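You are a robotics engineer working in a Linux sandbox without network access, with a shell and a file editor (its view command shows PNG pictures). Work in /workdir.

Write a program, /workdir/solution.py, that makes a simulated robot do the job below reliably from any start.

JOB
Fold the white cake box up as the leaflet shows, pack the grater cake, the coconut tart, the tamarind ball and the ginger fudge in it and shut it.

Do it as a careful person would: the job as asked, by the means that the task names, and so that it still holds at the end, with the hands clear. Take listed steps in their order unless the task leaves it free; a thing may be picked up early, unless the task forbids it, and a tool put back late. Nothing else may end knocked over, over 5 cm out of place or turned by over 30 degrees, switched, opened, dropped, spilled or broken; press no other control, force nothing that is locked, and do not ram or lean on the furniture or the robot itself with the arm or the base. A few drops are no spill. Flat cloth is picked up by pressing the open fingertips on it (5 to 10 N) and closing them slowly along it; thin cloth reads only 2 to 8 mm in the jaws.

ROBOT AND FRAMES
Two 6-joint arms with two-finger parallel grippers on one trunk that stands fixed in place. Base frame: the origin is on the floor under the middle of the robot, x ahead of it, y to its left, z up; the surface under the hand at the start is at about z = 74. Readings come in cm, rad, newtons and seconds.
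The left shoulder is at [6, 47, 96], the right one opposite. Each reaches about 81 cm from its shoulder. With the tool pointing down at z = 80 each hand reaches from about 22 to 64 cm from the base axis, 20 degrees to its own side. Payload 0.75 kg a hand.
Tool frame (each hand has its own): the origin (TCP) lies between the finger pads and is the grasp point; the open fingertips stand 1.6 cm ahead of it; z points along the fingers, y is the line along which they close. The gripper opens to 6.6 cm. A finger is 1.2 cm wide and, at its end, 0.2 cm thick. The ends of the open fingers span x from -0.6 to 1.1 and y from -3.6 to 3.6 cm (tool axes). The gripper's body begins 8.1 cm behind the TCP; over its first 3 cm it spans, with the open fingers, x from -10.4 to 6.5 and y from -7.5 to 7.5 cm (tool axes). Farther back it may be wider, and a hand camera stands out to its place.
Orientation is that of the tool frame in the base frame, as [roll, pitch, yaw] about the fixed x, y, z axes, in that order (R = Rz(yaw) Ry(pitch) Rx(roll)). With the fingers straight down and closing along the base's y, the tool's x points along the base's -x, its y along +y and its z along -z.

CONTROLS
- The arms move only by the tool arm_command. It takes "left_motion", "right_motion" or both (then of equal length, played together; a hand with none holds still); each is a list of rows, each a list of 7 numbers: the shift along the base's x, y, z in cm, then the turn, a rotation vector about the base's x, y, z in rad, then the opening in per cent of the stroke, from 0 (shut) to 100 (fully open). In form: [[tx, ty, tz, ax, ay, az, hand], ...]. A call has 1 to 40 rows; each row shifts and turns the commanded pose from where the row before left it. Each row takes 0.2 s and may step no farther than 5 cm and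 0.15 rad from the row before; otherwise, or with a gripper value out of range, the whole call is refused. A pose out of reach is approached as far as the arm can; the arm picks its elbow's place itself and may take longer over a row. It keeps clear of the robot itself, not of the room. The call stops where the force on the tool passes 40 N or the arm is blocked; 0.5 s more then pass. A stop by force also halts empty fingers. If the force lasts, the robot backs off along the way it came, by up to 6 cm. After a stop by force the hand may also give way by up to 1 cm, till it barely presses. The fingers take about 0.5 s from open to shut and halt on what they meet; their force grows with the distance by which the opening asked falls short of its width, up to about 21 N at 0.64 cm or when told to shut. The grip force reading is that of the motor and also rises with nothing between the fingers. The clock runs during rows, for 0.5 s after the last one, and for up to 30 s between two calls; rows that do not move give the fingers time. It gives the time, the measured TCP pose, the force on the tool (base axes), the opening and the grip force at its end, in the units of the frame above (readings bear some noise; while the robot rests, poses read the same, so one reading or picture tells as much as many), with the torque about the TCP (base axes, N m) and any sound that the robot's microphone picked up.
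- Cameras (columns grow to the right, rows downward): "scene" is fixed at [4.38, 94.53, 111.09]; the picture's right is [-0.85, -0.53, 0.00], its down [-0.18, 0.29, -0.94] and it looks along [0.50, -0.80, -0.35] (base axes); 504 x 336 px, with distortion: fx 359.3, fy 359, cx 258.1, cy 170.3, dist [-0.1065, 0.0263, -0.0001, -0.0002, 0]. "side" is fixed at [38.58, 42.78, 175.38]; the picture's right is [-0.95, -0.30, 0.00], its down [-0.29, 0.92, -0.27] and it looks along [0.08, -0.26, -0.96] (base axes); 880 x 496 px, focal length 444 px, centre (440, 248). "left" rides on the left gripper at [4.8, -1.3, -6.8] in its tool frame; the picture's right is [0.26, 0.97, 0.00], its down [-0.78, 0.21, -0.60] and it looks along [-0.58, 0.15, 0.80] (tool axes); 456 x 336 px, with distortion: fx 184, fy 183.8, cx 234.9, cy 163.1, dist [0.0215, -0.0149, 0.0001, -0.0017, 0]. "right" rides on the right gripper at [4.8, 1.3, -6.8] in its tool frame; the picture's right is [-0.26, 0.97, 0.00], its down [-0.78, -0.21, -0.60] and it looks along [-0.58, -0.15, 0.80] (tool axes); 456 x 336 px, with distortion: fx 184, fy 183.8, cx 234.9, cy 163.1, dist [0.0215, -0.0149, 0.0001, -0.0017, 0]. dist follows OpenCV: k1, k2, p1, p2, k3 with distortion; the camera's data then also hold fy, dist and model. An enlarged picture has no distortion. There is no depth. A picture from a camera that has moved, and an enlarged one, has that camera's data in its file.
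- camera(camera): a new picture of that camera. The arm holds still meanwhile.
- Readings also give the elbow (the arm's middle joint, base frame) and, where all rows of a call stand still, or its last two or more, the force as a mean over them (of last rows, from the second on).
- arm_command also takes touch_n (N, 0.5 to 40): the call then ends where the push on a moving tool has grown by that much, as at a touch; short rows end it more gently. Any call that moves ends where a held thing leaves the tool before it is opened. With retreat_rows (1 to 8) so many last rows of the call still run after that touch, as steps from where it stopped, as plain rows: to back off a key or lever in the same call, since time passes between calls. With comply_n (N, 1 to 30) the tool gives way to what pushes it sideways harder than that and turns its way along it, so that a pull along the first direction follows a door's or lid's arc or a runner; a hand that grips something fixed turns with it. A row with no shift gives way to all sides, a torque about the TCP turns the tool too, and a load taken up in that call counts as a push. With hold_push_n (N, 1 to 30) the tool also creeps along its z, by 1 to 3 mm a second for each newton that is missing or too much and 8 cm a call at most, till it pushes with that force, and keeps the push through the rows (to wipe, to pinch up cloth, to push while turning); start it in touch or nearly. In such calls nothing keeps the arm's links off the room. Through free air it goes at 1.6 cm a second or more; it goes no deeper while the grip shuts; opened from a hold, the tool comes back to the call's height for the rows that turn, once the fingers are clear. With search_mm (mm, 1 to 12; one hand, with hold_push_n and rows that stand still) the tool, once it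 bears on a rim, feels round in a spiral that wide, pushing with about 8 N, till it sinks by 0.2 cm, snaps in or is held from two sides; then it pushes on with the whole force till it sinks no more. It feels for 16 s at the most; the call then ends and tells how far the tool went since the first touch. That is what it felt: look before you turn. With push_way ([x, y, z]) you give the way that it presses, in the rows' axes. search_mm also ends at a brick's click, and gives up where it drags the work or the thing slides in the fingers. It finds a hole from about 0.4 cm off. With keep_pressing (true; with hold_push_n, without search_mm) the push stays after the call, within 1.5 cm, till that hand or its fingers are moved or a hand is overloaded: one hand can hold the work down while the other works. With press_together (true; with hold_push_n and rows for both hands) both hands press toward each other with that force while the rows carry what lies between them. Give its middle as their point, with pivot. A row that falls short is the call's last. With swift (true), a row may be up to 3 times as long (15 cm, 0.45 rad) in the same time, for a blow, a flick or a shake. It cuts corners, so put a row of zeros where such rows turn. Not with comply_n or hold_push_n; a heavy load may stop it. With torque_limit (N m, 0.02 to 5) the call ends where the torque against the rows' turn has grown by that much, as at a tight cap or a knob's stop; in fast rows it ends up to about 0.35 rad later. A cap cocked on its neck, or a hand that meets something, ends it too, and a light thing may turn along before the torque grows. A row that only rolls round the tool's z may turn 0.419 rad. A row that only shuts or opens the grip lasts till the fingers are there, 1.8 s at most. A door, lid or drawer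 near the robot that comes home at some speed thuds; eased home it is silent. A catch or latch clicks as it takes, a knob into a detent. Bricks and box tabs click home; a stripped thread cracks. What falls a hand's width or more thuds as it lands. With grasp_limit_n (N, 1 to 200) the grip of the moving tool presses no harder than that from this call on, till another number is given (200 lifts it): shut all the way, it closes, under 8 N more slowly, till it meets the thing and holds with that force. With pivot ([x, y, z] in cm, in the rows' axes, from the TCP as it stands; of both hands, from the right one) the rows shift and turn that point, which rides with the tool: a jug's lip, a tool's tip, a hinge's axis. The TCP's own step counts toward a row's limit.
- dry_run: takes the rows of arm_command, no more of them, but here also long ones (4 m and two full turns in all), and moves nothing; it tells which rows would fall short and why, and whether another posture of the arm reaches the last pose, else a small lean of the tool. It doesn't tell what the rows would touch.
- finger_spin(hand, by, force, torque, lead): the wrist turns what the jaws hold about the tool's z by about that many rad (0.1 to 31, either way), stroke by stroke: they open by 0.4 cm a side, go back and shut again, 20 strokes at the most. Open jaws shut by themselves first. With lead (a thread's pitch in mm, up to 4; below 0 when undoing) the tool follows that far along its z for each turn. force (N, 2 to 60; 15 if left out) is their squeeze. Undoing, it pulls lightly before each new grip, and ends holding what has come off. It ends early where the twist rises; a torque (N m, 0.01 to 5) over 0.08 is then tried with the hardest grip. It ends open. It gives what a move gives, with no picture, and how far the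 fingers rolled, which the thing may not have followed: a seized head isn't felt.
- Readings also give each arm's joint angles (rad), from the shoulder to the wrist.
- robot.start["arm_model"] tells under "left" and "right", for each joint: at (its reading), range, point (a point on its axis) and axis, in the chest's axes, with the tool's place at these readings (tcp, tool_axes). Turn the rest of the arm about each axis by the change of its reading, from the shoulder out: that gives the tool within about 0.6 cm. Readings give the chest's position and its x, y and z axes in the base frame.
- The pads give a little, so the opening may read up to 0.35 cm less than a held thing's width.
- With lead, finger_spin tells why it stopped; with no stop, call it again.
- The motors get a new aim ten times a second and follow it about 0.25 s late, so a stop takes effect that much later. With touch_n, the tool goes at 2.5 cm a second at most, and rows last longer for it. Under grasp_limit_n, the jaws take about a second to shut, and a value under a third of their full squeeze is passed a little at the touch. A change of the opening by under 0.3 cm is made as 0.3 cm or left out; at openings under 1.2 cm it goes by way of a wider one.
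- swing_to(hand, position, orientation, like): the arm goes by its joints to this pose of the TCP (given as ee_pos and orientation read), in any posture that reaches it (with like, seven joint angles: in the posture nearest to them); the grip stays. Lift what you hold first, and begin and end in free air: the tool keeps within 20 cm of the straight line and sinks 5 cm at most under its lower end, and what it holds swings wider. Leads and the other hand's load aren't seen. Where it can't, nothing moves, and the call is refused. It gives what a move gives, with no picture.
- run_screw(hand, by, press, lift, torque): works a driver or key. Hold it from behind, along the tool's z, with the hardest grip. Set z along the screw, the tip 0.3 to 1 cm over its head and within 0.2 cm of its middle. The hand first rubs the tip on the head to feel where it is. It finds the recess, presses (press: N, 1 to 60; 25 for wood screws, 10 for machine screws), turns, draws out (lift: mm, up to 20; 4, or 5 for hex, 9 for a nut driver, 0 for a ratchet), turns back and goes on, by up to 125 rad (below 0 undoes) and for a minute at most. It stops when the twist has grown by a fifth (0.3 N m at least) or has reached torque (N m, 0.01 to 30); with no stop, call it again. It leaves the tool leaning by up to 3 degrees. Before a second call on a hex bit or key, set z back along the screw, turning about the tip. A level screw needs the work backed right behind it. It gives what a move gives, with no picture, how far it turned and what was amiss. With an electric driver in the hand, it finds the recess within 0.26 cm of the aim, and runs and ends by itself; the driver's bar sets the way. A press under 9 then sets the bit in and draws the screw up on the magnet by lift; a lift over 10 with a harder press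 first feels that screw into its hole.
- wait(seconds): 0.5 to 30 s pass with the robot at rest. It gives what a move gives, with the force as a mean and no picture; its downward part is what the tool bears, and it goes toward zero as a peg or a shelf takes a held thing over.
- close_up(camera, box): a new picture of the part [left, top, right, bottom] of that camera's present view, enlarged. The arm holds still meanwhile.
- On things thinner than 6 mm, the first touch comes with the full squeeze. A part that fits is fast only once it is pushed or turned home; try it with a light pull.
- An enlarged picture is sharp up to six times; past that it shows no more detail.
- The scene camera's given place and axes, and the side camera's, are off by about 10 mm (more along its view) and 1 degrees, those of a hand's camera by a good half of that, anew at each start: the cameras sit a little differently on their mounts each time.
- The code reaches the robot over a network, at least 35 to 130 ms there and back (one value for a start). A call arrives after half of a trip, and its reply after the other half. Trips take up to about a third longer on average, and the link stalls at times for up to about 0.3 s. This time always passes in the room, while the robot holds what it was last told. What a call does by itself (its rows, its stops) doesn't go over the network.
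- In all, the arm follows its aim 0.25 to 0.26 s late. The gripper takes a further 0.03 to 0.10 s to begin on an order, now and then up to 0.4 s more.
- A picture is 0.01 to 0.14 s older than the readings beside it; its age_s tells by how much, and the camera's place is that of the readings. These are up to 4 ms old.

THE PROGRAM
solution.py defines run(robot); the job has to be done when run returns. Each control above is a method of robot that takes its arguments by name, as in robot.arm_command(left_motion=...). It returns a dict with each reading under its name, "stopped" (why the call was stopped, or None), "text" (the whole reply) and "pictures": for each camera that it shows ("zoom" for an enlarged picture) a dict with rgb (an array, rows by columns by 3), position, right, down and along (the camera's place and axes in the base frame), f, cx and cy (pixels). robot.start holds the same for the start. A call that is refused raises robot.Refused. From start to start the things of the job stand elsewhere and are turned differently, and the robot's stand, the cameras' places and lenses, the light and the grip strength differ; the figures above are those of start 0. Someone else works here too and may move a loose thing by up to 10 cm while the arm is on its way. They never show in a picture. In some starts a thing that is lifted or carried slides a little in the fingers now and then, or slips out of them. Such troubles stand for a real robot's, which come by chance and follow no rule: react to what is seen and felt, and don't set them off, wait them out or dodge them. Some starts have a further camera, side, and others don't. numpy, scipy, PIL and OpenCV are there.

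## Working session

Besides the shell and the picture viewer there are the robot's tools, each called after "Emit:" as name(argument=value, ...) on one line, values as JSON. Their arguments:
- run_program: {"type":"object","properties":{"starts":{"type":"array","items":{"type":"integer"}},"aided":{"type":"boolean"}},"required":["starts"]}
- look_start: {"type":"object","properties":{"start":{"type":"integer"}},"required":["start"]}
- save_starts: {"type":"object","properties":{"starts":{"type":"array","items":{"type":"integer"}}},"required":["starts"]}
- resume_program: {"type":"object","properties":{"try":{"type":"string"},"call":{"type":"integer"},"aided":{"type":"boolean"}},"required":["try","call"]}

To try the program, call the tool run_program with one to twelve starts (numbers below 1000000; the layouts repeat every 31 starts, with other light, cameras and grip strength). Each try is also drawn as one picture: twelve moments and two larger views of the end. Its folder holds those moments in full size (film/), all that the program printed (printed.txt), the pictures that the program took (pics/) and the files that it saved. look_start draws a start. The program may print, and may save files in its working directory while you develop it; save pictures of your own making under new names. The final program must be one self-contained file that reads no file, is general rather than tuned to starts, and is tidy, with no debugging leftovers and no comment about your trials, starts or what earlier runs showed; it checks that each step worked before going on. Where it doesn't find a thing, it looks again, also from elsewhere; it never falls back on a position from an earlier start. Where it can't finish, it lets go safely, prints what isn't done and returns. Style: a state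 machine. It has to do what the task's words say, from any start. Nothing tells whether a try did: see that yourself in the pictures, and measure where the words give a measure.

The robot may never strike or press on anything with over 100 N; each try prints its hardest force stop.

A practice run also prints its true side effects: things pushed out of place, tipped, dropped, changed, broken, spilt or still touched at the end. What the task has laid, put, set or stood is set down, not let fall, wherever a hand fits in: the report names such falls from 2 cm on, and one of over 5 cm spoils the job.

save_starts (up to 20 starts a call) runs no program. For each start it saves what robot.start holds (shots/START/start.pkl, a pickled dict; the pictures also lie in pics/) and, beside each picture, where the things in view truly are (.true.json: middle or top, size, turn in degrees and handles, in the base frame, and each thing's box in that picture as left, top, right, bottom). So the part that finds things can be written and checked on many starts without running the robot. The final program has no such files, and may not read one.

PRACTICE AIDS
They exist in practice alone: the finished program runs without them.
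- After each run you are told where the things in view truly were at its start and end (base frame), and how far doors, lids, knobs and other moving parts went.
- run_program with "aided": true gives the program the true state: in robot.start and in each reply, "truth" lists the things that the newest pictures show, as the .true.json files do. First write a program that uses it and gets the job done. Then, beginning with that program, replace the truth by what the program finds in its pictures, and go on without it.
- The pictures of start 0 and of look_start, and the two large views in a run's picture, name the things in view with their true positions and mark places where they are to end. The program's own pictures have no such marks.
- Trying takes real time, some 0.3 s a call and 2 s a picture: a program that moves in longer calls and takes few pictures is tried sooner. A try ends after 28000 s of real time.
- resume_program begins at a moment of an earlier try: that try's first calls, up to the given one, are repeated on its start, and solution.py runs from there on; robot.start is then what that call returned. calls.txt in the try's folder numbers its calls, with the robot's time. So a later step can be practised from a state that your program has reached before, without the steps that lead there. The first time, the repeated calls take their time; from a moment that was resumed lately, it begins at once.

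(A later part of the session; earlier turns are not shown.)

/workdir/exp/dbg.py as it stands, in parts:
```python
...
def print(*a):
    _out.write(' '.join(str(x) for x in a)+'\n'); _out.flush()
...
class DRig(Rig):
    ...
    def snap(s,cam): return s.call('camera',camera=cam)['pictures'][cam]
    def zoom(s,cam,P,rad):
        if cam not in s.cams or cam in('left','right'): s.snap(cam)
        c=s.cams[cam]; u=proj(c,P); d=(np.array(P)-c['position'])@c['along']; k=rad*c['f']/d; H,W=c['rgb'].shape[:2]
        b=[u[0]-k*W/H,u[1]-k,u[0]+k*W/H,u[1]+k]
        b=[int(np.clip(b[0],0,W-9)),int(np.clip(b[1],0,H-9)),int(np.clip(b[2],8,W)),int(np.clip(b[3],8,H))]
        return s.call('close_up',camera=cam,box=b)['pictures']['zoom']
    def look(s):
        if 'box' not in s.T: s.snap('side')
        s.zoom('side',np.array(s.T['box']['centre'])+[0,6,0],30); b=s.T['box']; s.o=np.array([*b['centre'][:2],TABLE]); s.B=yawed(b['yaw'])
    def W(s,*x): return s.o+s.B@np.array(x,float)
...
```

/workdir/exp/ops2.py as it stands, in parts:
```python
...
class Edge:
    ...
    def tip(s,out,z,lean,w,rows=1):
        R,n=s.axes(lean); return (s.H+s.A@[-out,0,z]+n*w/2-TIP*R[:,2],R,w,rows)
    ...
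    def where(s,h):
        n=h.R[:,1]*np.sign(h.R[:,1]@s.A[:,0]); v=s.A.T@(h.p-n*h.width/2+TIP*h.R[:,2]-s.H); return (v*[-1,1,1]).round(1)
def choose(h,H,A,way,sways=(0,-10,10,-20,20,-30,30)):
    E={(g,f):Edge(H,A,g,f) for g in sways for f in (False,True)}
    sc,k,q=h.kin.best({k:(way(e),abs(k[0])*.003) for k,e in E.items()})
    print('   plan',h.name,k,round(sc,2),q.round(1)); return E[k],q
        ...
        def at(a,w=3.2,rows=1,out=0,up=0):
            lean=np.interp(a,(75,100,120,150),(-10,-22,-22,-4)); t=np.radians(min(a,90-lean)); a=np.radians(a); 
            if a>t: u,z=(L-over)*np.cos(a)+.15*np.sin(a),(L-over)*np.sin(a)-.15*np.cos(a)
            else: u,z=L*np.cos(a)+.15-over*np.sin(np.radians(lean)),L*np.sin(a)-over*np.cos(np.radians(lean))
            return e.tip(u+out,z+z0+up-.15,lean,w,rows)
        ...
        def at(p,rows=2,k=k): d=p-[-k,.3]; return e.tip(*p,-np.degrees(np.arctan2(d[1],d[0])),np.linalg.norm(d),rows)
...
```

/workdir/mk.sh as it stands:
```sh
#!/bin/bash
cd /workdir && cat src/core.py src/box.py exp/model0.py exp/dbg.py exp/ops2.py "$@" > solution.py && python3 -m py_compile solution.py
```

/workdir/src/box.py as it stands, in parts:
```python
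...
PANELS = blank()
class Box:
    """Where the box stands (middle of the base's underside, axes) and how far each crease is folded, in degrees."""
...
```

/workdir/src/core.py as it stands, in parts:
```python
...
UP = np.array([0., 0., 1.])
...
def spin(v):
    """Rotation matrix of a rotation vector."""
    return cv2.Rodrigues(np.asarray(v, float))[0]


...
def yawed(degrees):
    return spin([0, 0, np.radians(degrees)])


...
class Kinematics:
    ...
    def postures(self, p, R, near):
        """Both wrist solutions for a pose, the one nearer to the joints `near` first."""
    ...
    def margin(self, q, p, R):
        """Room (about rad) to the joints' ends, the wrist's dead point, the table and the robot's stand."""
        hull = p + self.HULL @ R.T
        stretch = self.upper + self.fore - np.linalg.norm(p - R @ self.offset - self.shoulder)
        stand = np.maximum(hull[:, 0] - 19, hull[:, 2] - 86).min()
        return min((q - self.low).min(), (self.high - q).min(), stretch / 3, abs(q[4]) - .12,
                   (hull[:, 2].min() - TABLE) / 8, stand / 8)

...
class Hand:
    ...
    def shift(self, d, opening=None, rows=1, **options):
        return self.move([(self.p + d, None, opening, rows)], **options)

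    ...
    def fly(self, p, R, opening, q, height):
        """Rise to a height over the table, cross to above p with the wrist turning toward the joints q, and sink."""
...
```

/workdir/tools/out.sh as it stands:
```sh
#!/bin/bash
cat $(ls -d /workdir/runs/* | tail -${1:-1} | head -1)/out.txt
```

View /workdir/view/a.png

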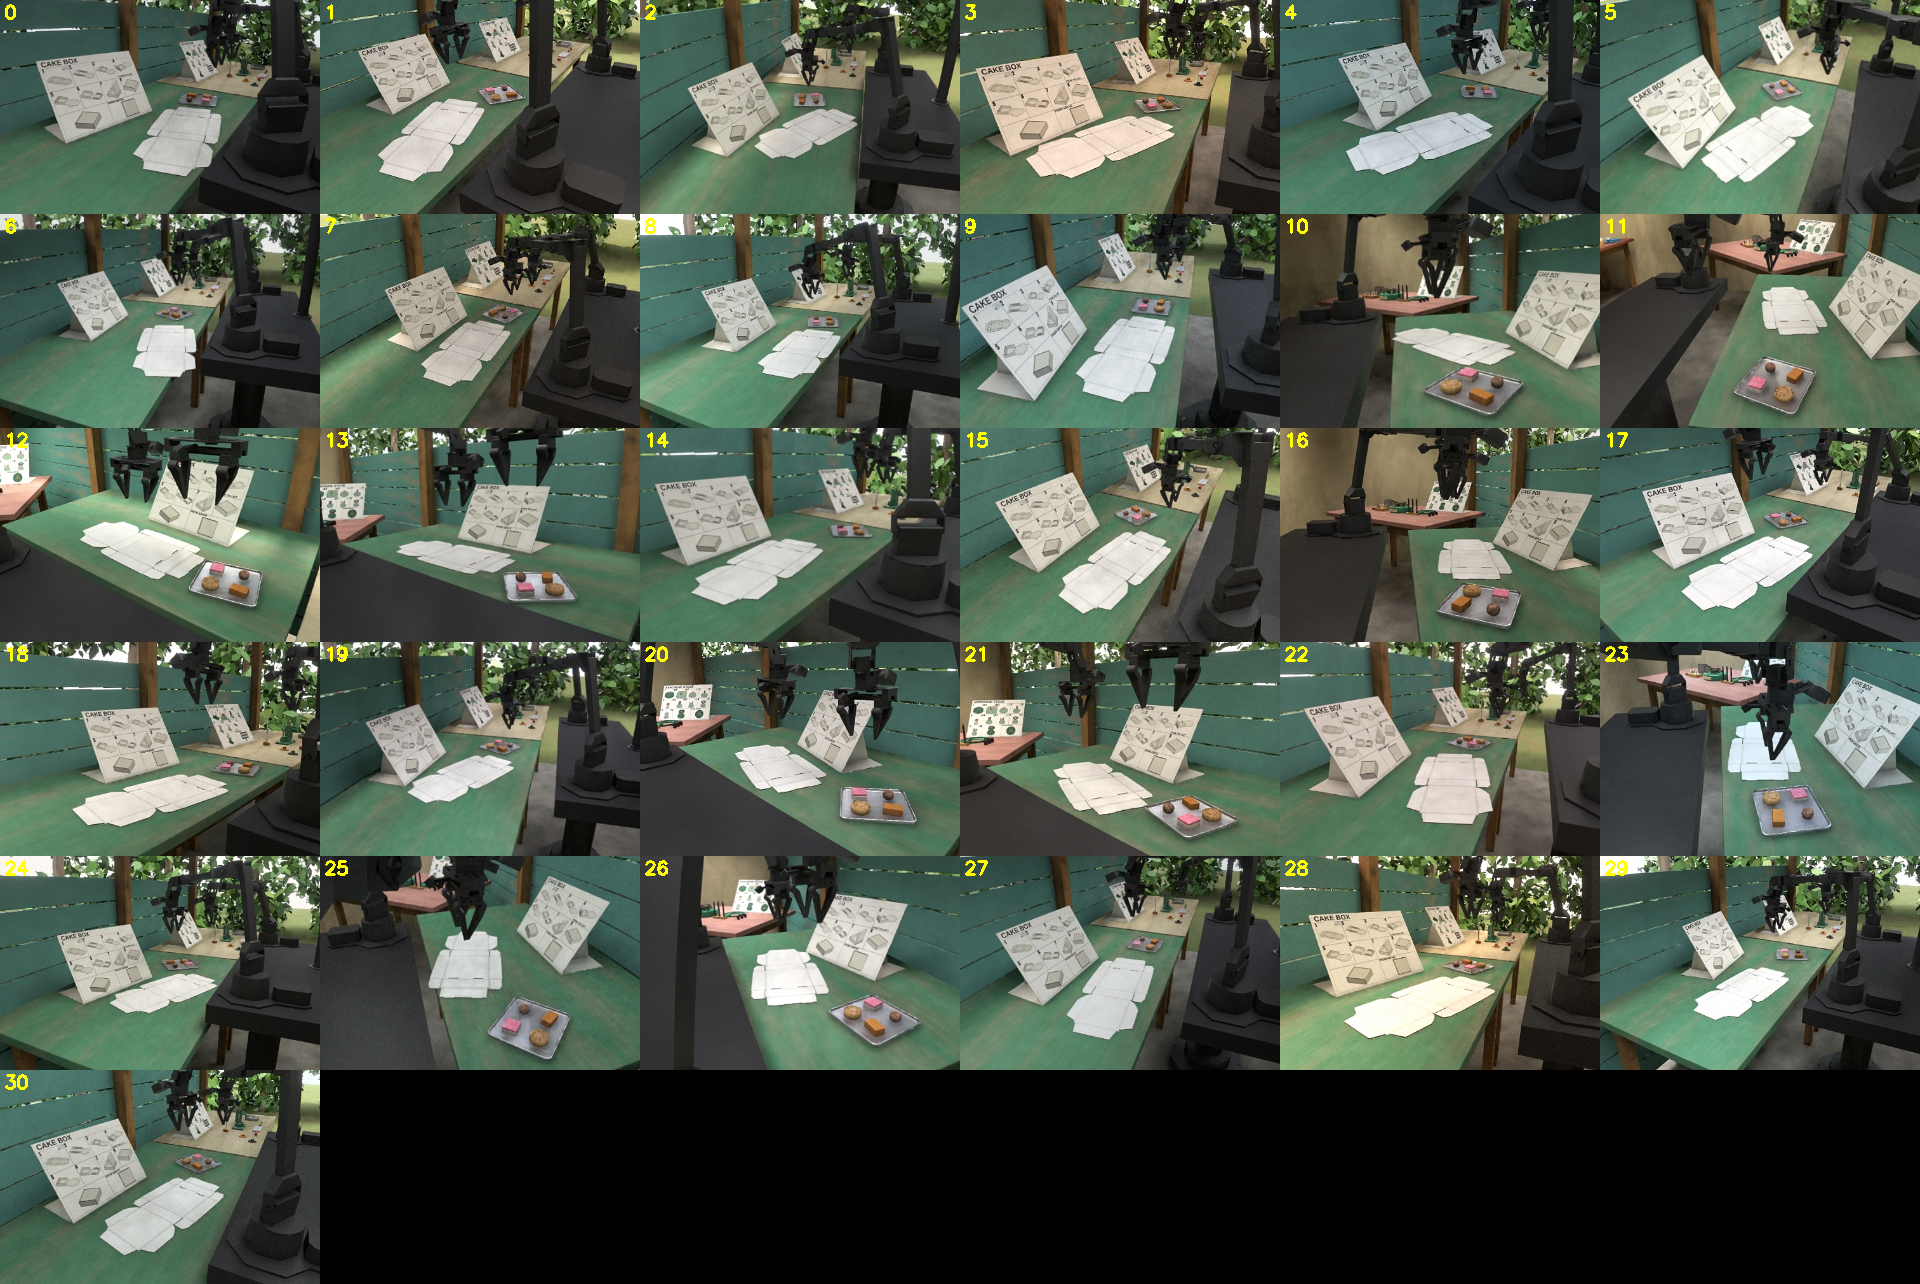

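```bash
cd /workdir; cat tools/cal.py; python3 - <<'E'
import pickle,numpy as np,cv2
ims=[]
for s in (0,3,7,10,12,17,23,28,35):
    st=pickle.load(open(f'shots/{s}/start.pkl','rb')); P=st['pictures']
    im=P['left']['rgb'][...,::-1].copy(); cv2.putText(im,str(s),(4,18),0,.6,(0,255,255),2); ims.append(im)
for s in (0,12,23):
    st=pickle.load(open(f'shots/{s}/start.pkl','rb')); P=st['pictures']
    im=P['right']['rgb'][...,::-1].copy(); cv2.putText(im,str(s),(4,18),0,.6,(0,255,255),2); ims.append(im)
cv2.imwrite('view/a.png',np.vstack([np.hstack(ims[i:i+4]) for i in range(0,12,4)]))
print([('side' in pickle.load(open(f'shots/{s}/start.pkl','rb'))['pictures']) for s in range(31,40)])
E
ls runs/*/pics | grep -c left; for d in runs/*; do n=$(ls $d/pics 2>/dev/null| grep -c 'left.png'); [ $n -gt 2 ] && echo $d $n; done
```

```text
import sys,glob,pickle; sys.path.insert(0,'/workdir/tools')
from plan1 import *
np.set_printoptions(precision=1,suppress=True,linewidth=200)
for run in sorted(glob.glob('/workdir/runs/*'))[-3:]:
    D,M,ch=pickle.load(open(run+'/cal.pkl','rb')); print(run)
    for g in range(4):
        d=[x for x in D[g*22:g*22+22] if x[1]]; K=Kinematics(M[d[0][0]],np.array(ch))
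        E=np.array([K.postures(x[4],x[5],x[3])[0]-K.postures(x[6],x[7],x[3])[0] for x in d])*1000; S=np.array([x[3]-x[2] for x in d])*1000
        o=[]
        for j in range(6):
            a,b=E[S[:,j]>4,j],E[S[:,j]<-4,j]; o.append('%5.1f±%4.1f/%5.1f±%4.1f'%(a.mean(),a.std(),b.mean(),b.std()))
        print(d[0][0][0],len(d),' | '.join(o))
[True, True, True, True, True, True, True, True, True]
388
runs/005_start3 4
runs/007_start0 10
runs/018_start0 3
runs/024_start0 3
runs/025_start0 15
runs/026_start0 10
runs/027_start0 13
runs/028_start0 41
runs/029_start0 15
runs/030_start0 17
runs/032_start0 20
runs/050_start0 4
runs/051_start0 4
```

View /workdir/view/a.png

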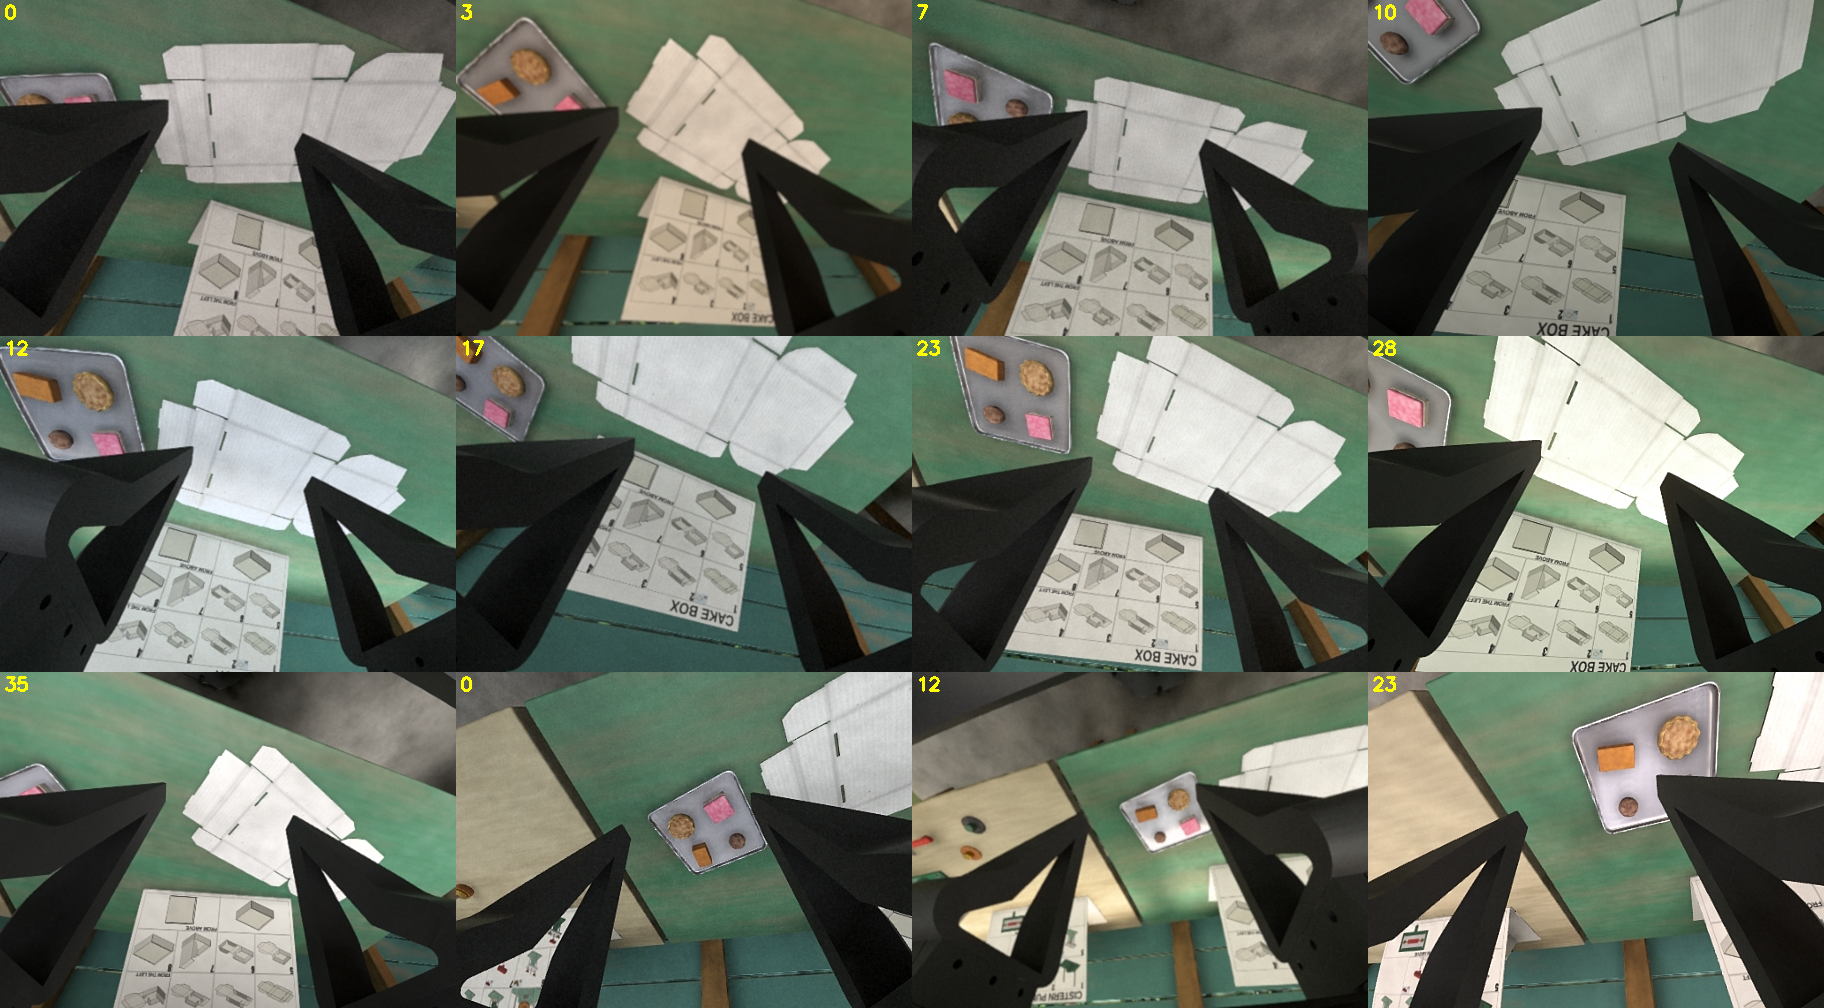

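```bash
cd /workdir; python3 - <<'E'
import json
z=[];sz=set()
for s in range(40):
    T={t['name']:t for t in json.load(open(f'shots/{s}/pics/000_side.true.json'))} if isinstance(json.load(open(f'shots/{s}/pics/000_side.true.json')),list) else None
    if T is None: print(json.load(open(f'shots/{s}/pics/000_side.true.json')).keys()); break
    import numpy as np
    b=T['white cake box']; z.append(b['centre'][2])
    d=lambda n:round(float(np.linalg.norm(np.array(T[n]['centre'])-b['centre'])),1) if n in T else None
    sz.add((d('white cake box lid flap'),d('white cake box left side'),tuple(T['coconut tart'].get('size',())) if 'coconut tart' in T else None,tuple(T['cooling tray'].get('size',()))))
print(set(z)); print(sz)
E
cat > exp/e78.py <<'E'
def run(robot):
    r=DRig(robot); r.look(); rng=np.random.default_rng(int(r.o[0]*100)); D=[]
    b=Box(r.o,r.B); pts=np.array([b.at(x,y,.3) for n,p in PANELS.items() for x,y in p[3]])
    def shot(h):
        c=r.snap(h.name); D.append(dict(hand=h.name,cam=c,q=h.q,p=h.p,R=h.R,w=h.width,sense=h.sense.copy(),F=h.force))
    for h,n in ((r.left,26),(r.right,20)):
        shot(h); k=0; s=1 if h is r.left else -1
        for _ in range(20000):
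            p=np.array([rng.uniform(33,50),rng.uniform(2,36) if s>0 else rng.uniform(-8,14),rng.uniform(82,95)])
            R=yawed(rng.uniform(0,360))@spin([0,np.radians(rng.uniform(0,50)),0])@yawed(rng.uniform(0,360))@np.diag([-1.,1,-1])
            if (p-20*R[:,2])[0]>52: continue
            c=(pts-p-R@[4.8,-1.3*s,-6.8])@R@np.array([[.26*s,.97,0],[-.78,.21*s,-.6],[-.58,.15*s,.8]]).T
            u=c[:,:2]/c[:,2:]*184+[235,163]; ok=(c[:,2]>0)&(u[:,0]>10)&(u[:,0]<446)&(u[:,1]>10)&(u[:,1]<np.where(abs(u[:,0]-235)<90,320,120))
            if ok.mean()<.5: continue
            q=max(h.kin.postures(p,R,np.zeros(6)),key=lambda q:q[4])
            if h.kin.margin(q,p,R)<.2 or np.abs(q-h.q).max()>2: continue
            h.fly(p,R,rng.choice([6.6,6.6,4,0]),q,16); shot(h); k+=1
            if k>=n: break
        if s>0:
            R=np.diag([-1.,1,-1]); p=np.array([38,48,100.]); h.fly(p,R,6.6,max(h.kin.postures(p,R,np.zeros(6)),key=lambda q:q[4]),20)
    pickle.dump(dict(D=D,model=robot.start['arm_model'],chest=robot.start['chest position'],o=r.o,T=r.T,start=robot.start['pictures']),open('cal.pkl','wb'))
E
./mk.sh exp/e78.py
```

```text
dict_keys(['time_s', 'things'])
set()
set()
```

Emit:
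run_program(starts=[0,6,9], aided=true)

```text
start 0: the program ran to its end; ended at 150 s after 96 calls; force stops 0; side effects: none; picture: runs/111_start0/film.png
truly, at the start (base frame, cm): white cake box middle [41.0, 19.8, 74.1], turned 17.0 degrees; grater cake middle [45.0, -8.2, 75.5], turned -69.0 degrees; white cake box inside top [41.0, 19.9, 74.3], turned 17.0 degrees; coconut tart middle [47.3, -15.9, 75.4], turned -73.0 degrees; tamarind ball middle [53.0, -5.7, 75.7], turned -73.0 degrees; ginger fudge middle [55.4, -13.4, 75.4], turned 7.0 degrees; white cake box left side middle [30.9, 16.7, 74.1], turned to 0.0 degrees (shut 90.0, open 0.0); white cake box left front ear middle [34.1, 5.9, 74.1], turned to -0.0 degrees (shut 90.0, open 0.0); white cake box front wall middle [44.2, 9.1, 74.1], turned to -0.0 degrees (shut 90.0, open 0.0); white cake box wall top middle [45.0, 6.4, 74.1], turned to -0.0 degrees (shut 90.0, open 0.0); white cake box left back ear middle [27.7, 27.3, 74.1], turned to 0.0 degrees (shut 90.0, open 0.0); cooling tray middle [50.2, -10.8, 74.6], turned -73.0 degrees; white cake box inner wall middle [45.8, 3.8, 74.1], turned to 0.0 degrees (shut 90.0, open 0.0); white cake box back wall middle [37.9, 30.4, 74.1], turned to -0.0 degrees (shut 90.0, open 0.0); white cake box right side middle [51.2, 22.8, 74.1], turned to 0.0 degrees (shut 90.0, open 0.0); white cake box right front ear middle [54.4, 12.0, 74.1], turned to -0.0 degrees (shut 90.0, open 0.0)
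truly, at the end (base frame, cm): white cake box middle [41.0, 19.8, 74.1], turned 17.0 degrees; grater cake middle [45.0, -8.2, 75.5], turned -69.0 degrees; white cake box inside top [41.0, 19.9, 74.3], turned 17.0 degrees; coconut tart middle [47.3, -15.9, 75.4], turned -73.0 degrees; tamarind ball middle [53.0, -5.7, 75.7], turned -73.0 degrees; ginger fudge middle [55.4, -13.4, 75.4], turned 7.0 degrees; white cake box left front ear middle [34.1, 5.9, 74.1], turned to -0.0 degrees (shut 90.0, open 0.0); white cake box inner wall middle [45.8, 3.8, 74.1], turned to 0.0 degrees (shut 90.0, open 0.0); white cake box wall top middle [45.0, 6.4, 74.1], turned to -0.0 degrees (shut 90.0, open 0.0); white cake box front wall middle [44.2, 9.1, 74.1], turned to -0.0 degrees (shut 90.0, open 0.0); cooling tray middle [50.2, -10.8, 74.6], turned -73.0 degrees; white cake box left side middle [30.9, 16.7, 74.1], turned to 0.0 degrees (shut 90.0, open 0.0); white cake box right lid wing middle [43.9, 43.6, 74.1], turned to 0.0 degrees (shut 90.0, open 0.0); white cake box lid flap middle [31.9, 50.3, 74.1], turned to 0.0 degrees (shut 90.0, open 0.0); white cake box lid middle [34.8, 40.6, 74.1], turned to 0.0 degrees (shut 90.0, open 0.0); white cake box right front ear middle [54.4, 12.0, 74.1], turned to -0.0 degrees (shut 90.0, open 0.0)
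truly, parts that move: white cake box left side turns from 90 (shut) to 0 (open) degrees: 0 at the start, 0 to 0 on the way, 0 at the end; white cake box left front ear turns from 90 (shut) to 0 (open) degrees: -0 at the start, -0 to -0 on the way, -0 at the end; white cake box front wall turns from 90 (shut) to 0 (open) degrees: -0 at the start, -0 to -0 on the way, -0 at the end; white cake box wall top turns from 90 (shut) to 0 (open) degrees: -0 at the start, -0 to -0 on the way, -0 at the end; white cake box left back ear turns from 90 (shut) to 0 (open) degrees: 0 at the start, 0 to 0 on the way, 0 at the end; white cake box inner wall turns from 90 (shut) to 0 (open) degrees: 0 at the start, 0 to 0 on the way, 0 at the end; white cake box back wall turns from 90 (shut) to 0 (open) degrees: -0 at the start, -0 to -0 on the way, -0 at the end; white cake box right side turns from 90 (shut) to 0 (open) degrees: 0 at the start, 0 to 0 on the way, 0 at the end

start 6: the program ran to its end; ended at 155 s after 96 calls; force stops 0; side effects: none; picture: runs/111_start6/film.png
truly, at the start (base frame, cm): white cake box middle [40.2, 28.1, 74.1], turned 16.0 degrees; grater cake middle [50.7, -15.4, 75.5], turned 70.0 degrees; white cake box inside top [40.1, 28.2, 74.3], turned 16.0 degrees; coconut tart middle [54.0, -8.0, 75.4], turned 66.0 degrees; tamarind ball middle [43.1, -11.9, 75.7], turned 66.0 degrees; ginger fudge middle [46.3, -4.6, 75.4], turned 146.0 degrees; cooling tray middle [48.5, -10.0, 74.6], turned 66.0 degrees; white cake box front wall middle [43.3, 17.4, 74.1], turned to -0.0 degrees (shut 90.0, open 0.0); white cake box left front ear middle [33.1, 14.3, 74.1], turned to -0.0 degrees (shut 90.0, open 0.0); white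 cake box wall top middle [44.0, 14.7, 74.1], turned to -0.0 degrees (shut 90.0, open 0.0); white cake box inner wall middle [44.8, 12.1, 74.1], turned to -0.0 degrees (shut 90.0, open 0.0); white cake box left side middle [30.0, 25.1, 74.1], turned to -0.0 degrees (shut 90.0, open 0.0); white cake box right front ear middle [53.5, 20.2, 74.1], turned to -0.0 degrees (shut 90.0, open 0.0); white cake box right side middle [50.4, 31.0, 74.1], turned to -0.0 degrees (shut 90.0, open 0.0); white cake box back wall middle [37.1, 38.8, 74.1], turned to -0.0 degrees (shut 90.0, open 0.0); white cake box left back ear middle [26.9, 35.8, 74.1], turned to 0.0 degrees (shut 90.0, open 0.0)
truly, at the end (base frame, cm): white cake box middle [40.2, 28.1, 74.1], turned 16.0 degrees; grater cake middle [50.7, -15.4, 75.5], turned 70.0 degrees; white cake box inside top [40.1, 28.2, 74.3], turned 16.0 degrees; coconut tart middle [54.0, -8.0, 75.4], turned 66.0 degrees; tamarind ball middle [43.1, -11.9, 75.7], turned 66.0 degrees; ginger fudge middle [46.3, -4.6, 75.4], turned 146.0 degrees; white cake box left front ear middle [33.1, 14.3, 74.1], turned to -0.0 degrees (shut 90.0, open 0.0); cooling tray middle [48.5, -10.0, 74.6], turned 66.0 degrees; white cake box inner wall middle [44.8, 12.1, 74.1], turned to -0.0 degrees (shut 90.0, open 0.0); white cake box wall top middle [44.0, 14.7, 74.1], turned to -0.0 degrees (shut 90.0, open 0.0); white cake box lid middle [34.1, 49.0, 74.1], turned to -0.0 degrees (shut 90.0, open 0.0); white cake box right lid wing middle [43.3, 51.9, 74.1], turned to 0.0 degrees (shut 90.0, open 0.0); white cake box front wall middle [43.3, 17.4, 74.1], turned to -0.0 degrees (shut 90.0, open 0.0); white cake box back wall middle [37.1, 38.8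, 74.1], turned to -0.0 degrees (shut 90.0, open 0.0); white cake box right back ear middle [47.3, 41.7, 74.1], turned to 0.0 degrees (shut 90.0, open 0.0); white cake box lid flap middle [31.3, 58.7, 74.1], turned to 0.0 degrees (shut 90.0, open 0.0)
truly, parts that move: white cake box front wall turns from 90 (shut) to 0 (open) degrees: -0 at the start, -0 to -0 on the way, -0 at the end; white cake box left front ear turns from 90 (shut) to 0 (open) degrees: -0 at the start, -0 to -0 on the way, -0 at the end; white cake box wall top turns from 90 (shut) to 0 (open) degrees: -0 at the start, -0 to -0 on the way, -0 at the end; white cake box inner wall turns from 90 (shut) to 0 (open) degrees: -0 at the start, -0 to -0 on the way, -0 at the end; white cake box left side turns from 90 (shut) to 0 (open) degrees: -0 at the start, -0 to -0 on the way, -0 at the end; white cake box right front ear turns from 90 (shut) to 0 (open) degrees: -0 at the start, -0 to -0 on the way, -0 at the end; white cake box right side turns from 90 (shut) to 0 (open) degrees: -0 at the start, -0 to -0 on the way, -0 at the end; white cake box back wall turns from 90 (shut) to 0 (open) degrees: -0 at the start, -0 to -0 on the way, -0 at the end

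start 9: the program crashed; ended at 26 s after 21 calls; force stops 0; side effects: none; picture: runs/111_start9/film.png
truly, at the start (base frame, cm): white cake box middle [46.6, 28.3, 74.1], turned -4.0 degrees; grater cake middle [50.3, 0.2, 75.5], turned -173.0 degrees; white cake box inside top [46.6, 28.5, 74.3], turned -4.0 degrees; coconut tart middle [42.3, -0.2, 75.4], turned -177.0 degrees; tamarind ball middle [50.7, -8.2, 75.7], turned -177.0 degrees; ginger fudge middle [42.7, -8.6, 75.4], turned -97.0 degrees; white cake box left front ear middle [35.3, 17.7, 74.1], turned to -0.0 degrees (shut 90.0, open 0.0); white cake box left side middle [36.0, 29.0, 74.1], turned to 0.0 degrees (shut 90.0, open 0.0); white cake box front wall middle [45.9, 17.2, 74.1], turned to -0.0 degrees (shut 90.0, open 0.0); white cake box wall top middle [45.7, 14.4, 74.1], turned to -0.0 degrees (shut 90.0, open 0.0); white cake box inner wall middle [45.5, 11.7, 74.1], turned to 0.0 degrees (shut 90.0, open 0.0); cooling tray middle [46.5, -4.2, 74.6], turned -177.0 degrees; white cake box left back ear middle [36.7, 40.0, 74.1], turned to 0.0 degrees (shut 90.0, open 0.0); white cake box right front ear middle [56.5, 16.4, 74.1], turned to -0.0 degrees (shut 90.0, open 0.0); white cake box right side middle [57.2, 27.6, 74.1], turned to 0.0 degrees (shut 90.0, open 0.0); white cake box back wall middle [47.3, 39.4, 74.1], turned to -0.0 degrees (shut 90.0, open 0.0)
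truly, at the end (base frame, cm): white cake box middle [46.6, 28.3, 74.1], turned -4.0 degrees; grater cake middle [50.3, 0.2, 75.5], turned -173.0 degrees; white cake box inside top [46.6, 28.5, 74.3], turned -4.0 degrees; coconut tart middle [42.3, -0.2, 75.4], turned -177.0 degrees; tamarind ball middle [50.7, -8.2, 75.7], turned -177.0 degrees; ginger fudge middle [42.7, -8.6, 75.4], turned -97.0 degrees; white cake box inner wall middle [45.5, 11.7, 74.1], turned to 0.0 degrees (shut 90.0, open 0.0); white cake box wall top middle [45.7, 14.4, 74.1], turned to -0.0 degrees (shut 90.0, open 0.0); white cake box front wall middle [45.9, 17.2, 74.1], turned to -0.0 degrees (shut 90.0, open 0.0); white cake box left front ear middle [35.3, 17.7, 74.1], turned to -0.0 degrees (shut 90.0, open 0.0); white cake box right front ear middle [56.5, 16.4, 74.1], turned to -0.0 degrees (shut 90.0, open 0.0); cooling tray middle [46.5, -4.2, 74.6], turned -177.0 degrees; white cake box left side middle [36.0, 29.0, 74.1], turned to 0.0 degrees (shut 90.0, open 0.0); white cake box right side middle [57.2, 27.6, 74.1], turned to 0.0 degrees (shut 90.0, open 0.0); white cake box back wall middle [47.3, 39.4, 74.1], turned to -0.0 degrees (shut 90.0, open 0.0); white cake box left back ear middle [36.7, 40.0, 74.1], turned to 0.0 degrees (shut 90.0, open 0.0)
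truly, parts that move: white cake box left front ear turns from 90 (shut) to 0 (open) degrees: -0 at the start, -0 to -0 on the way, -0 at the end; white cake box left side turns from 90 (shut) to 0 (open) degrees: 0 at the start, 0 to 0 on the way, 0 at the end; white cake box front wall turns from 90 (shut) to 0 (open) degrees: -0 at the start, -0 to -0 on the way, -0 at the end; white cake box wall top turns from 90 (shut) to 0 (open) degrees: -0 at the start, -0 to -0 on the way, -0 at the end; white cake box inner wall turns from 90 (shut) to 0 (open) degrees: 0 at the start, 0 to 0 on the way, 0 at the end; white cake box left back ear turns from 90 (shut) to 0 (open) degrees: 0 at the start, 0 to 0 on the way, 0 at the end; white cake box right front ear turns from 90 (shut) to 0 (open) degrees: -0 at the start, -0 to -0 on the way, -0 at the end; white cake box right side turns from 90 (shut) to 0 (open) degrees: 0 at the start, 0 to 0 on the way, 0 at the end
Traceback (most recent call last):
  File "solution.py", line 721, in run
    h.fly(p,R,rng.choice([6.6,6.6,4,0]),q,16); shot(h); k+=1
    ~~~~~^^^^^^^^^^^^^^^^^^^^^^^^^^^^^^^^^^^^
  File "solution.py", line 201, in fly
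    return self.move(way + [(b, R, opening), (p, R, opening)], step=3.5)
           ~~~~~~~~~^^^^^^^^^^^^^^^^^^^^^^^^^^^^^^^^^^^^^^^^^^^^^^^^^^^^
  File "solution.py", line 174, in move
    return self.rig.move({self: way}, **options)
           ~~~~~~~~~~~~~^^^^^^^^^^^^^^^^^^^^^^^^
  File "solution.py", line 224, in move
    reply = self.call('arm_command', **{h.name + '_motion': r[k:k + 40] for h, r in rows.items()}, **options)
  File "solution.py", line 329, in call
    if s.bad>4: raise RuntimeError('too many short rows')
                ^^^^^^^^^^^^^^^^^^^^^^^^^^^^^^^^^^^^^^^^^
RuntimeError: too many short rows
```

```bash
cd /workdir; ls runs | tail -3; for d in $(ls -d runs/* | tail -3); do cat $d/out.txt | head -5; ls -la $d/cal.pkl; done
```

```text
111_start0
111_start6
111_start9
  ! 53 left  n: row 7 (row 7: the arm would meet the other arm; short by 2.6 cm and 0.087 rad)
-rw-r--r-- 1 agent agent 24850077 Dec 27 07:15 runs/111_start0/cal.pkl
  ! 65 right an: row 16 (row 16: the arm is stretched; short by 0.8 cm and 0.052 rad)
-rw-r--r-- 1 agent agent 24849909 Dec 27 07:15 runs/111_start6/cal.pkl
  ! 3 left  n: row 11 (row 11: the arm would meet the other arm; short by 0.8 cm and 0.052 rad)
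  ! 15 left  n: row 10 (row 10: the arm would meet the other arm; short by 0.6 cm and 0.035 rad)
  ! 17 left  n: row 1 (row 1: the arm would meet the other arm; short by 1.3 cm and 0.017 rad)
  ! 19 left  n: row 1 (row 1: the arm would meet the other arm; short by 2.0 cm and 0.017 rad)
  ! 21 left  n: row 1 (row 1: the arm would meet the other arm; short by 1.8 cm and 0.017 rad)ls: cannot access 'runs/111_start9/cal.pkl': No such file or directory
```

```bash
cd /workdir; cat > exp/e79.py <<'E'
def run(robot):
    r=DRig(robot); r.look(); D=[]; h=r.left; h.opening=h.width; r.right.opening=r.right.width
    def shot():
        c=r.snap('left'); s=r.zoom('scene',r.W(0,6,3),22); t=r.zoom('side',r.W(0,6,3),24); D.append(dict(hand='left',cam=c,scene=s,side=t,q=h.q,p=h.p,R=h.R,w=h.width,T=dict(r.T)))
    h.shift(6*UP); shot()
    for X,Y,z,d,lean in ((0,4,22,90,0),(8,0,8,180,25),(-8,0,8,0,25),(9,10,8,180,0),(-9,10,8,0,0),(0,30,9,270,25),(10,22,8,180,25),(-10,22,8,0,25),(0,12,14,270,45)):
        e,q=choose(h,r.W(X,Y,0),r.B@yawed(d),lambda e:[e.tip(0,z,lean,5)])
        h.fly(*e.tip(0,z,lean,5)[:3],q,14); shot()
    pickle.dump(D,open('cal.pkl','wb'))
E
./mk.sh exp/e79.py
```

```text
(no output)
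```

Emit:
resume_program(try="095_start0", call=551, aided=true)

```text
start 0: the program ran to its end; ended at 990 s after 46 calls; force stops 0; side effects: sweet box front is still touched; sweet box roll is still touched; picture: runs/112_start0/film.png
truly, at the start (base frame, cm): white cake box middle [41.0, 19.8, 74.1], turned 17.0 degrees; grater cake middle [45.0, -8.2, 75.5], turned -69.0 degrees; white cake box inside top [41.0, 19.9, 74.3], turned 17.0 degrees; coconut tart middle [47.3, -15.9, 75.4], turned -73.0 degrees; tamarind ball middle [53.0, -5.7, 75.7], turned -73.0 degrees; ginger fudge middle [55.4, -13.4, 75.4], turned 7.0 degrees; white cake box left side middle [30.9, 16.7, 74.1], turned to 0.0 degrees (shut 90.0, open 0.0); white cake box left front ear middle [34.1, 5.9, 74.1], turned to -0.0 degrees (shut 90.0, open 0.0); white cake box front wall middle [44.2, 9.1, 74.1], turned to -0.0 degrees (shut 90.0, open 0.0); white cake box wall top middle [45.0, 6.4, 74.1], turned to -0.0 degrees (shut 90.0, open 0.0); white cake box left back ear middle [27.7, 27.3, 74.1], turned to 0.0 degrees (shut 90.0, open 0.0); cooling tray middle [50.2, -10.8, 74.6], turned -73.0 degrees; white cake box inner wall middle [45.8, 3.8, 74.1], turned to 0.0 degrees (shut 90.0, open 0.0); white cake box back wall middle [37.9, 30.4, 74.1], turned to -0.0 degrees (shut 90.0, open 0.0); white cake box right side middle [51.2, 22.8, 74.1], turned to 0.0 degrees (shut 90.0, open 0.0); white cake box right front ear middle [54.4, 12.0, 74.1], turned to -0.0 degrees (shut 90.0, open 0.0)
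truly, at the end (base frame, cm): white cake box middle [40.8, 13.7, 74.2], turned -26.0 degrees; grater cake middle [45.0, -9.0, 75.5], turned -70.0 degrees; white cake box inside top [40.9, 13.9, 74.3], turned -26.0 degrees; coconut tart middle [47.3, -15.9, 75.4], turned -73.0 degrees; tamarind ball middle [53.0, -5.7, 75.7], turned -73.0 degrees; ginger fudge middle [55.4, -13.4, 75.4], turned 7.0 degrees; white cake box inner wall middle [37.3, 6.6, 76.7], turned to 94.3 degrees (shut 90.0, open 0.0); white cake box left side middle [33.5, 17.3, 76.6], turned to 88.9 degrees (shut 90.0, open 0.0); white cake box front wall middle [37.0, 5.9, 76.6], turned to 89.4 degrees (shut 90.0, open 0.0); white cake box wall top middle [37.1, 6.2, 79.1], turned to 84.9 degrees (shut 90.0, open 0.0); white cake box left front ear middle [32.4, 8.6, 76.7], turned to 89.6 degrees (shut 90.0, open 0.0); white cake box right front ear middle [41.8, 3.9, 76.6], turned to 89.6 degrees (shut 90.0, open 0.0); white cake box right side middle [48.1, 10.1, 76.6], turned to 90.5 degrees (shut 90.0, open 0.0); white cake box left back ear middle [39.5, 23.4, 76.7], turned to 93.4 degrees (shut 90.0, open 0.0); white cake box right back ear middle [49.4, 18.9, 76.6], turned to 86.9 degrees (shut 90.0, open 0.0); white cake box back wall middle [45.7, 23.7, 74.2], turned to -0.9 degrees (shut 90.0, open 0.0)
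truly, parts that move: white cake box left side turns from 90 (shut) to 0 (open) degrees: 0 at the start, 0 to 88.9 on the way, 88.9 at the end; white cake box left front ear turns from 90 (shut) to 0 (open) degrees: -0 at the start, -0 to 90 on the way, 89.6 at the end; white cake box front wall turns from 90 (shut) to 0 (open) degrees: -0 at the start, -0 to 89.9 on the way, 89.4 at the end; white cake box wall top turns from 90 (shut) to 0 (open) degrees: -0 at the start, -0 to 84.9 on the way, 84.9 at the end; white cake box left back ear turns from 90 (shut) to 0 (open) degrees: 0 at the start, 0 to 93.6 on the way, 93.4 at the end; white cake box inner wall turns from 90 (shut) to 0 (open) degrees: 0 at the start, 0 to 95 on the way, 94.3 at the end; white cake box back wall turns from 90 (shut) to 0 (open) degrees: -0 at the start, -1.4 to -0 on the way, -0.9 at the end; white cake box right side turns from 90 (shut) to 0 (open) degrees: 0 at the start, 0 to 90.6 on the way, 90.5 at the end
```

```bash
cd /workdir; tools/out.sh | grep '!'; python3 - <<'E'
import pickle,numpy as np,cv2,glob
D=pickle.load(open(sorted(glob.glob('runs/*'))[-1]+'/cal.pkl','rb'))
print(D[0]['scene']['rgb'].shape,D[0]['side']['rgb'].shape,{k:v for k,v in D[0]['scene'].items() if k!='rgb'})
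ims=[d['cam']['rgb'][...,::-1] for d in D]+[cv2.resize(D[2][k]['rgb'][...,::-1],(456,336)) for k in ('scene','side')]
cv2.imwrite('view/a.png',np.vstack([np.hstack(ims[i:i+4]) for i in range(0,12,4)]))
E
```

```text
(332, 504, 3) (496, 880, 3) {'position': array([  4.38,  94.53, 111.09]), 'right': array([-0.8482, -0.5297,  0.    ]), 'down': array([-0.184 ,  0.2946, -0.9377]), 'along': array([ 0.4967, -0.7954, -0.3474]), 'f': 653.5, 'cx': 189.7, 'cy': 142.6, 'age_s': 0.065}
```

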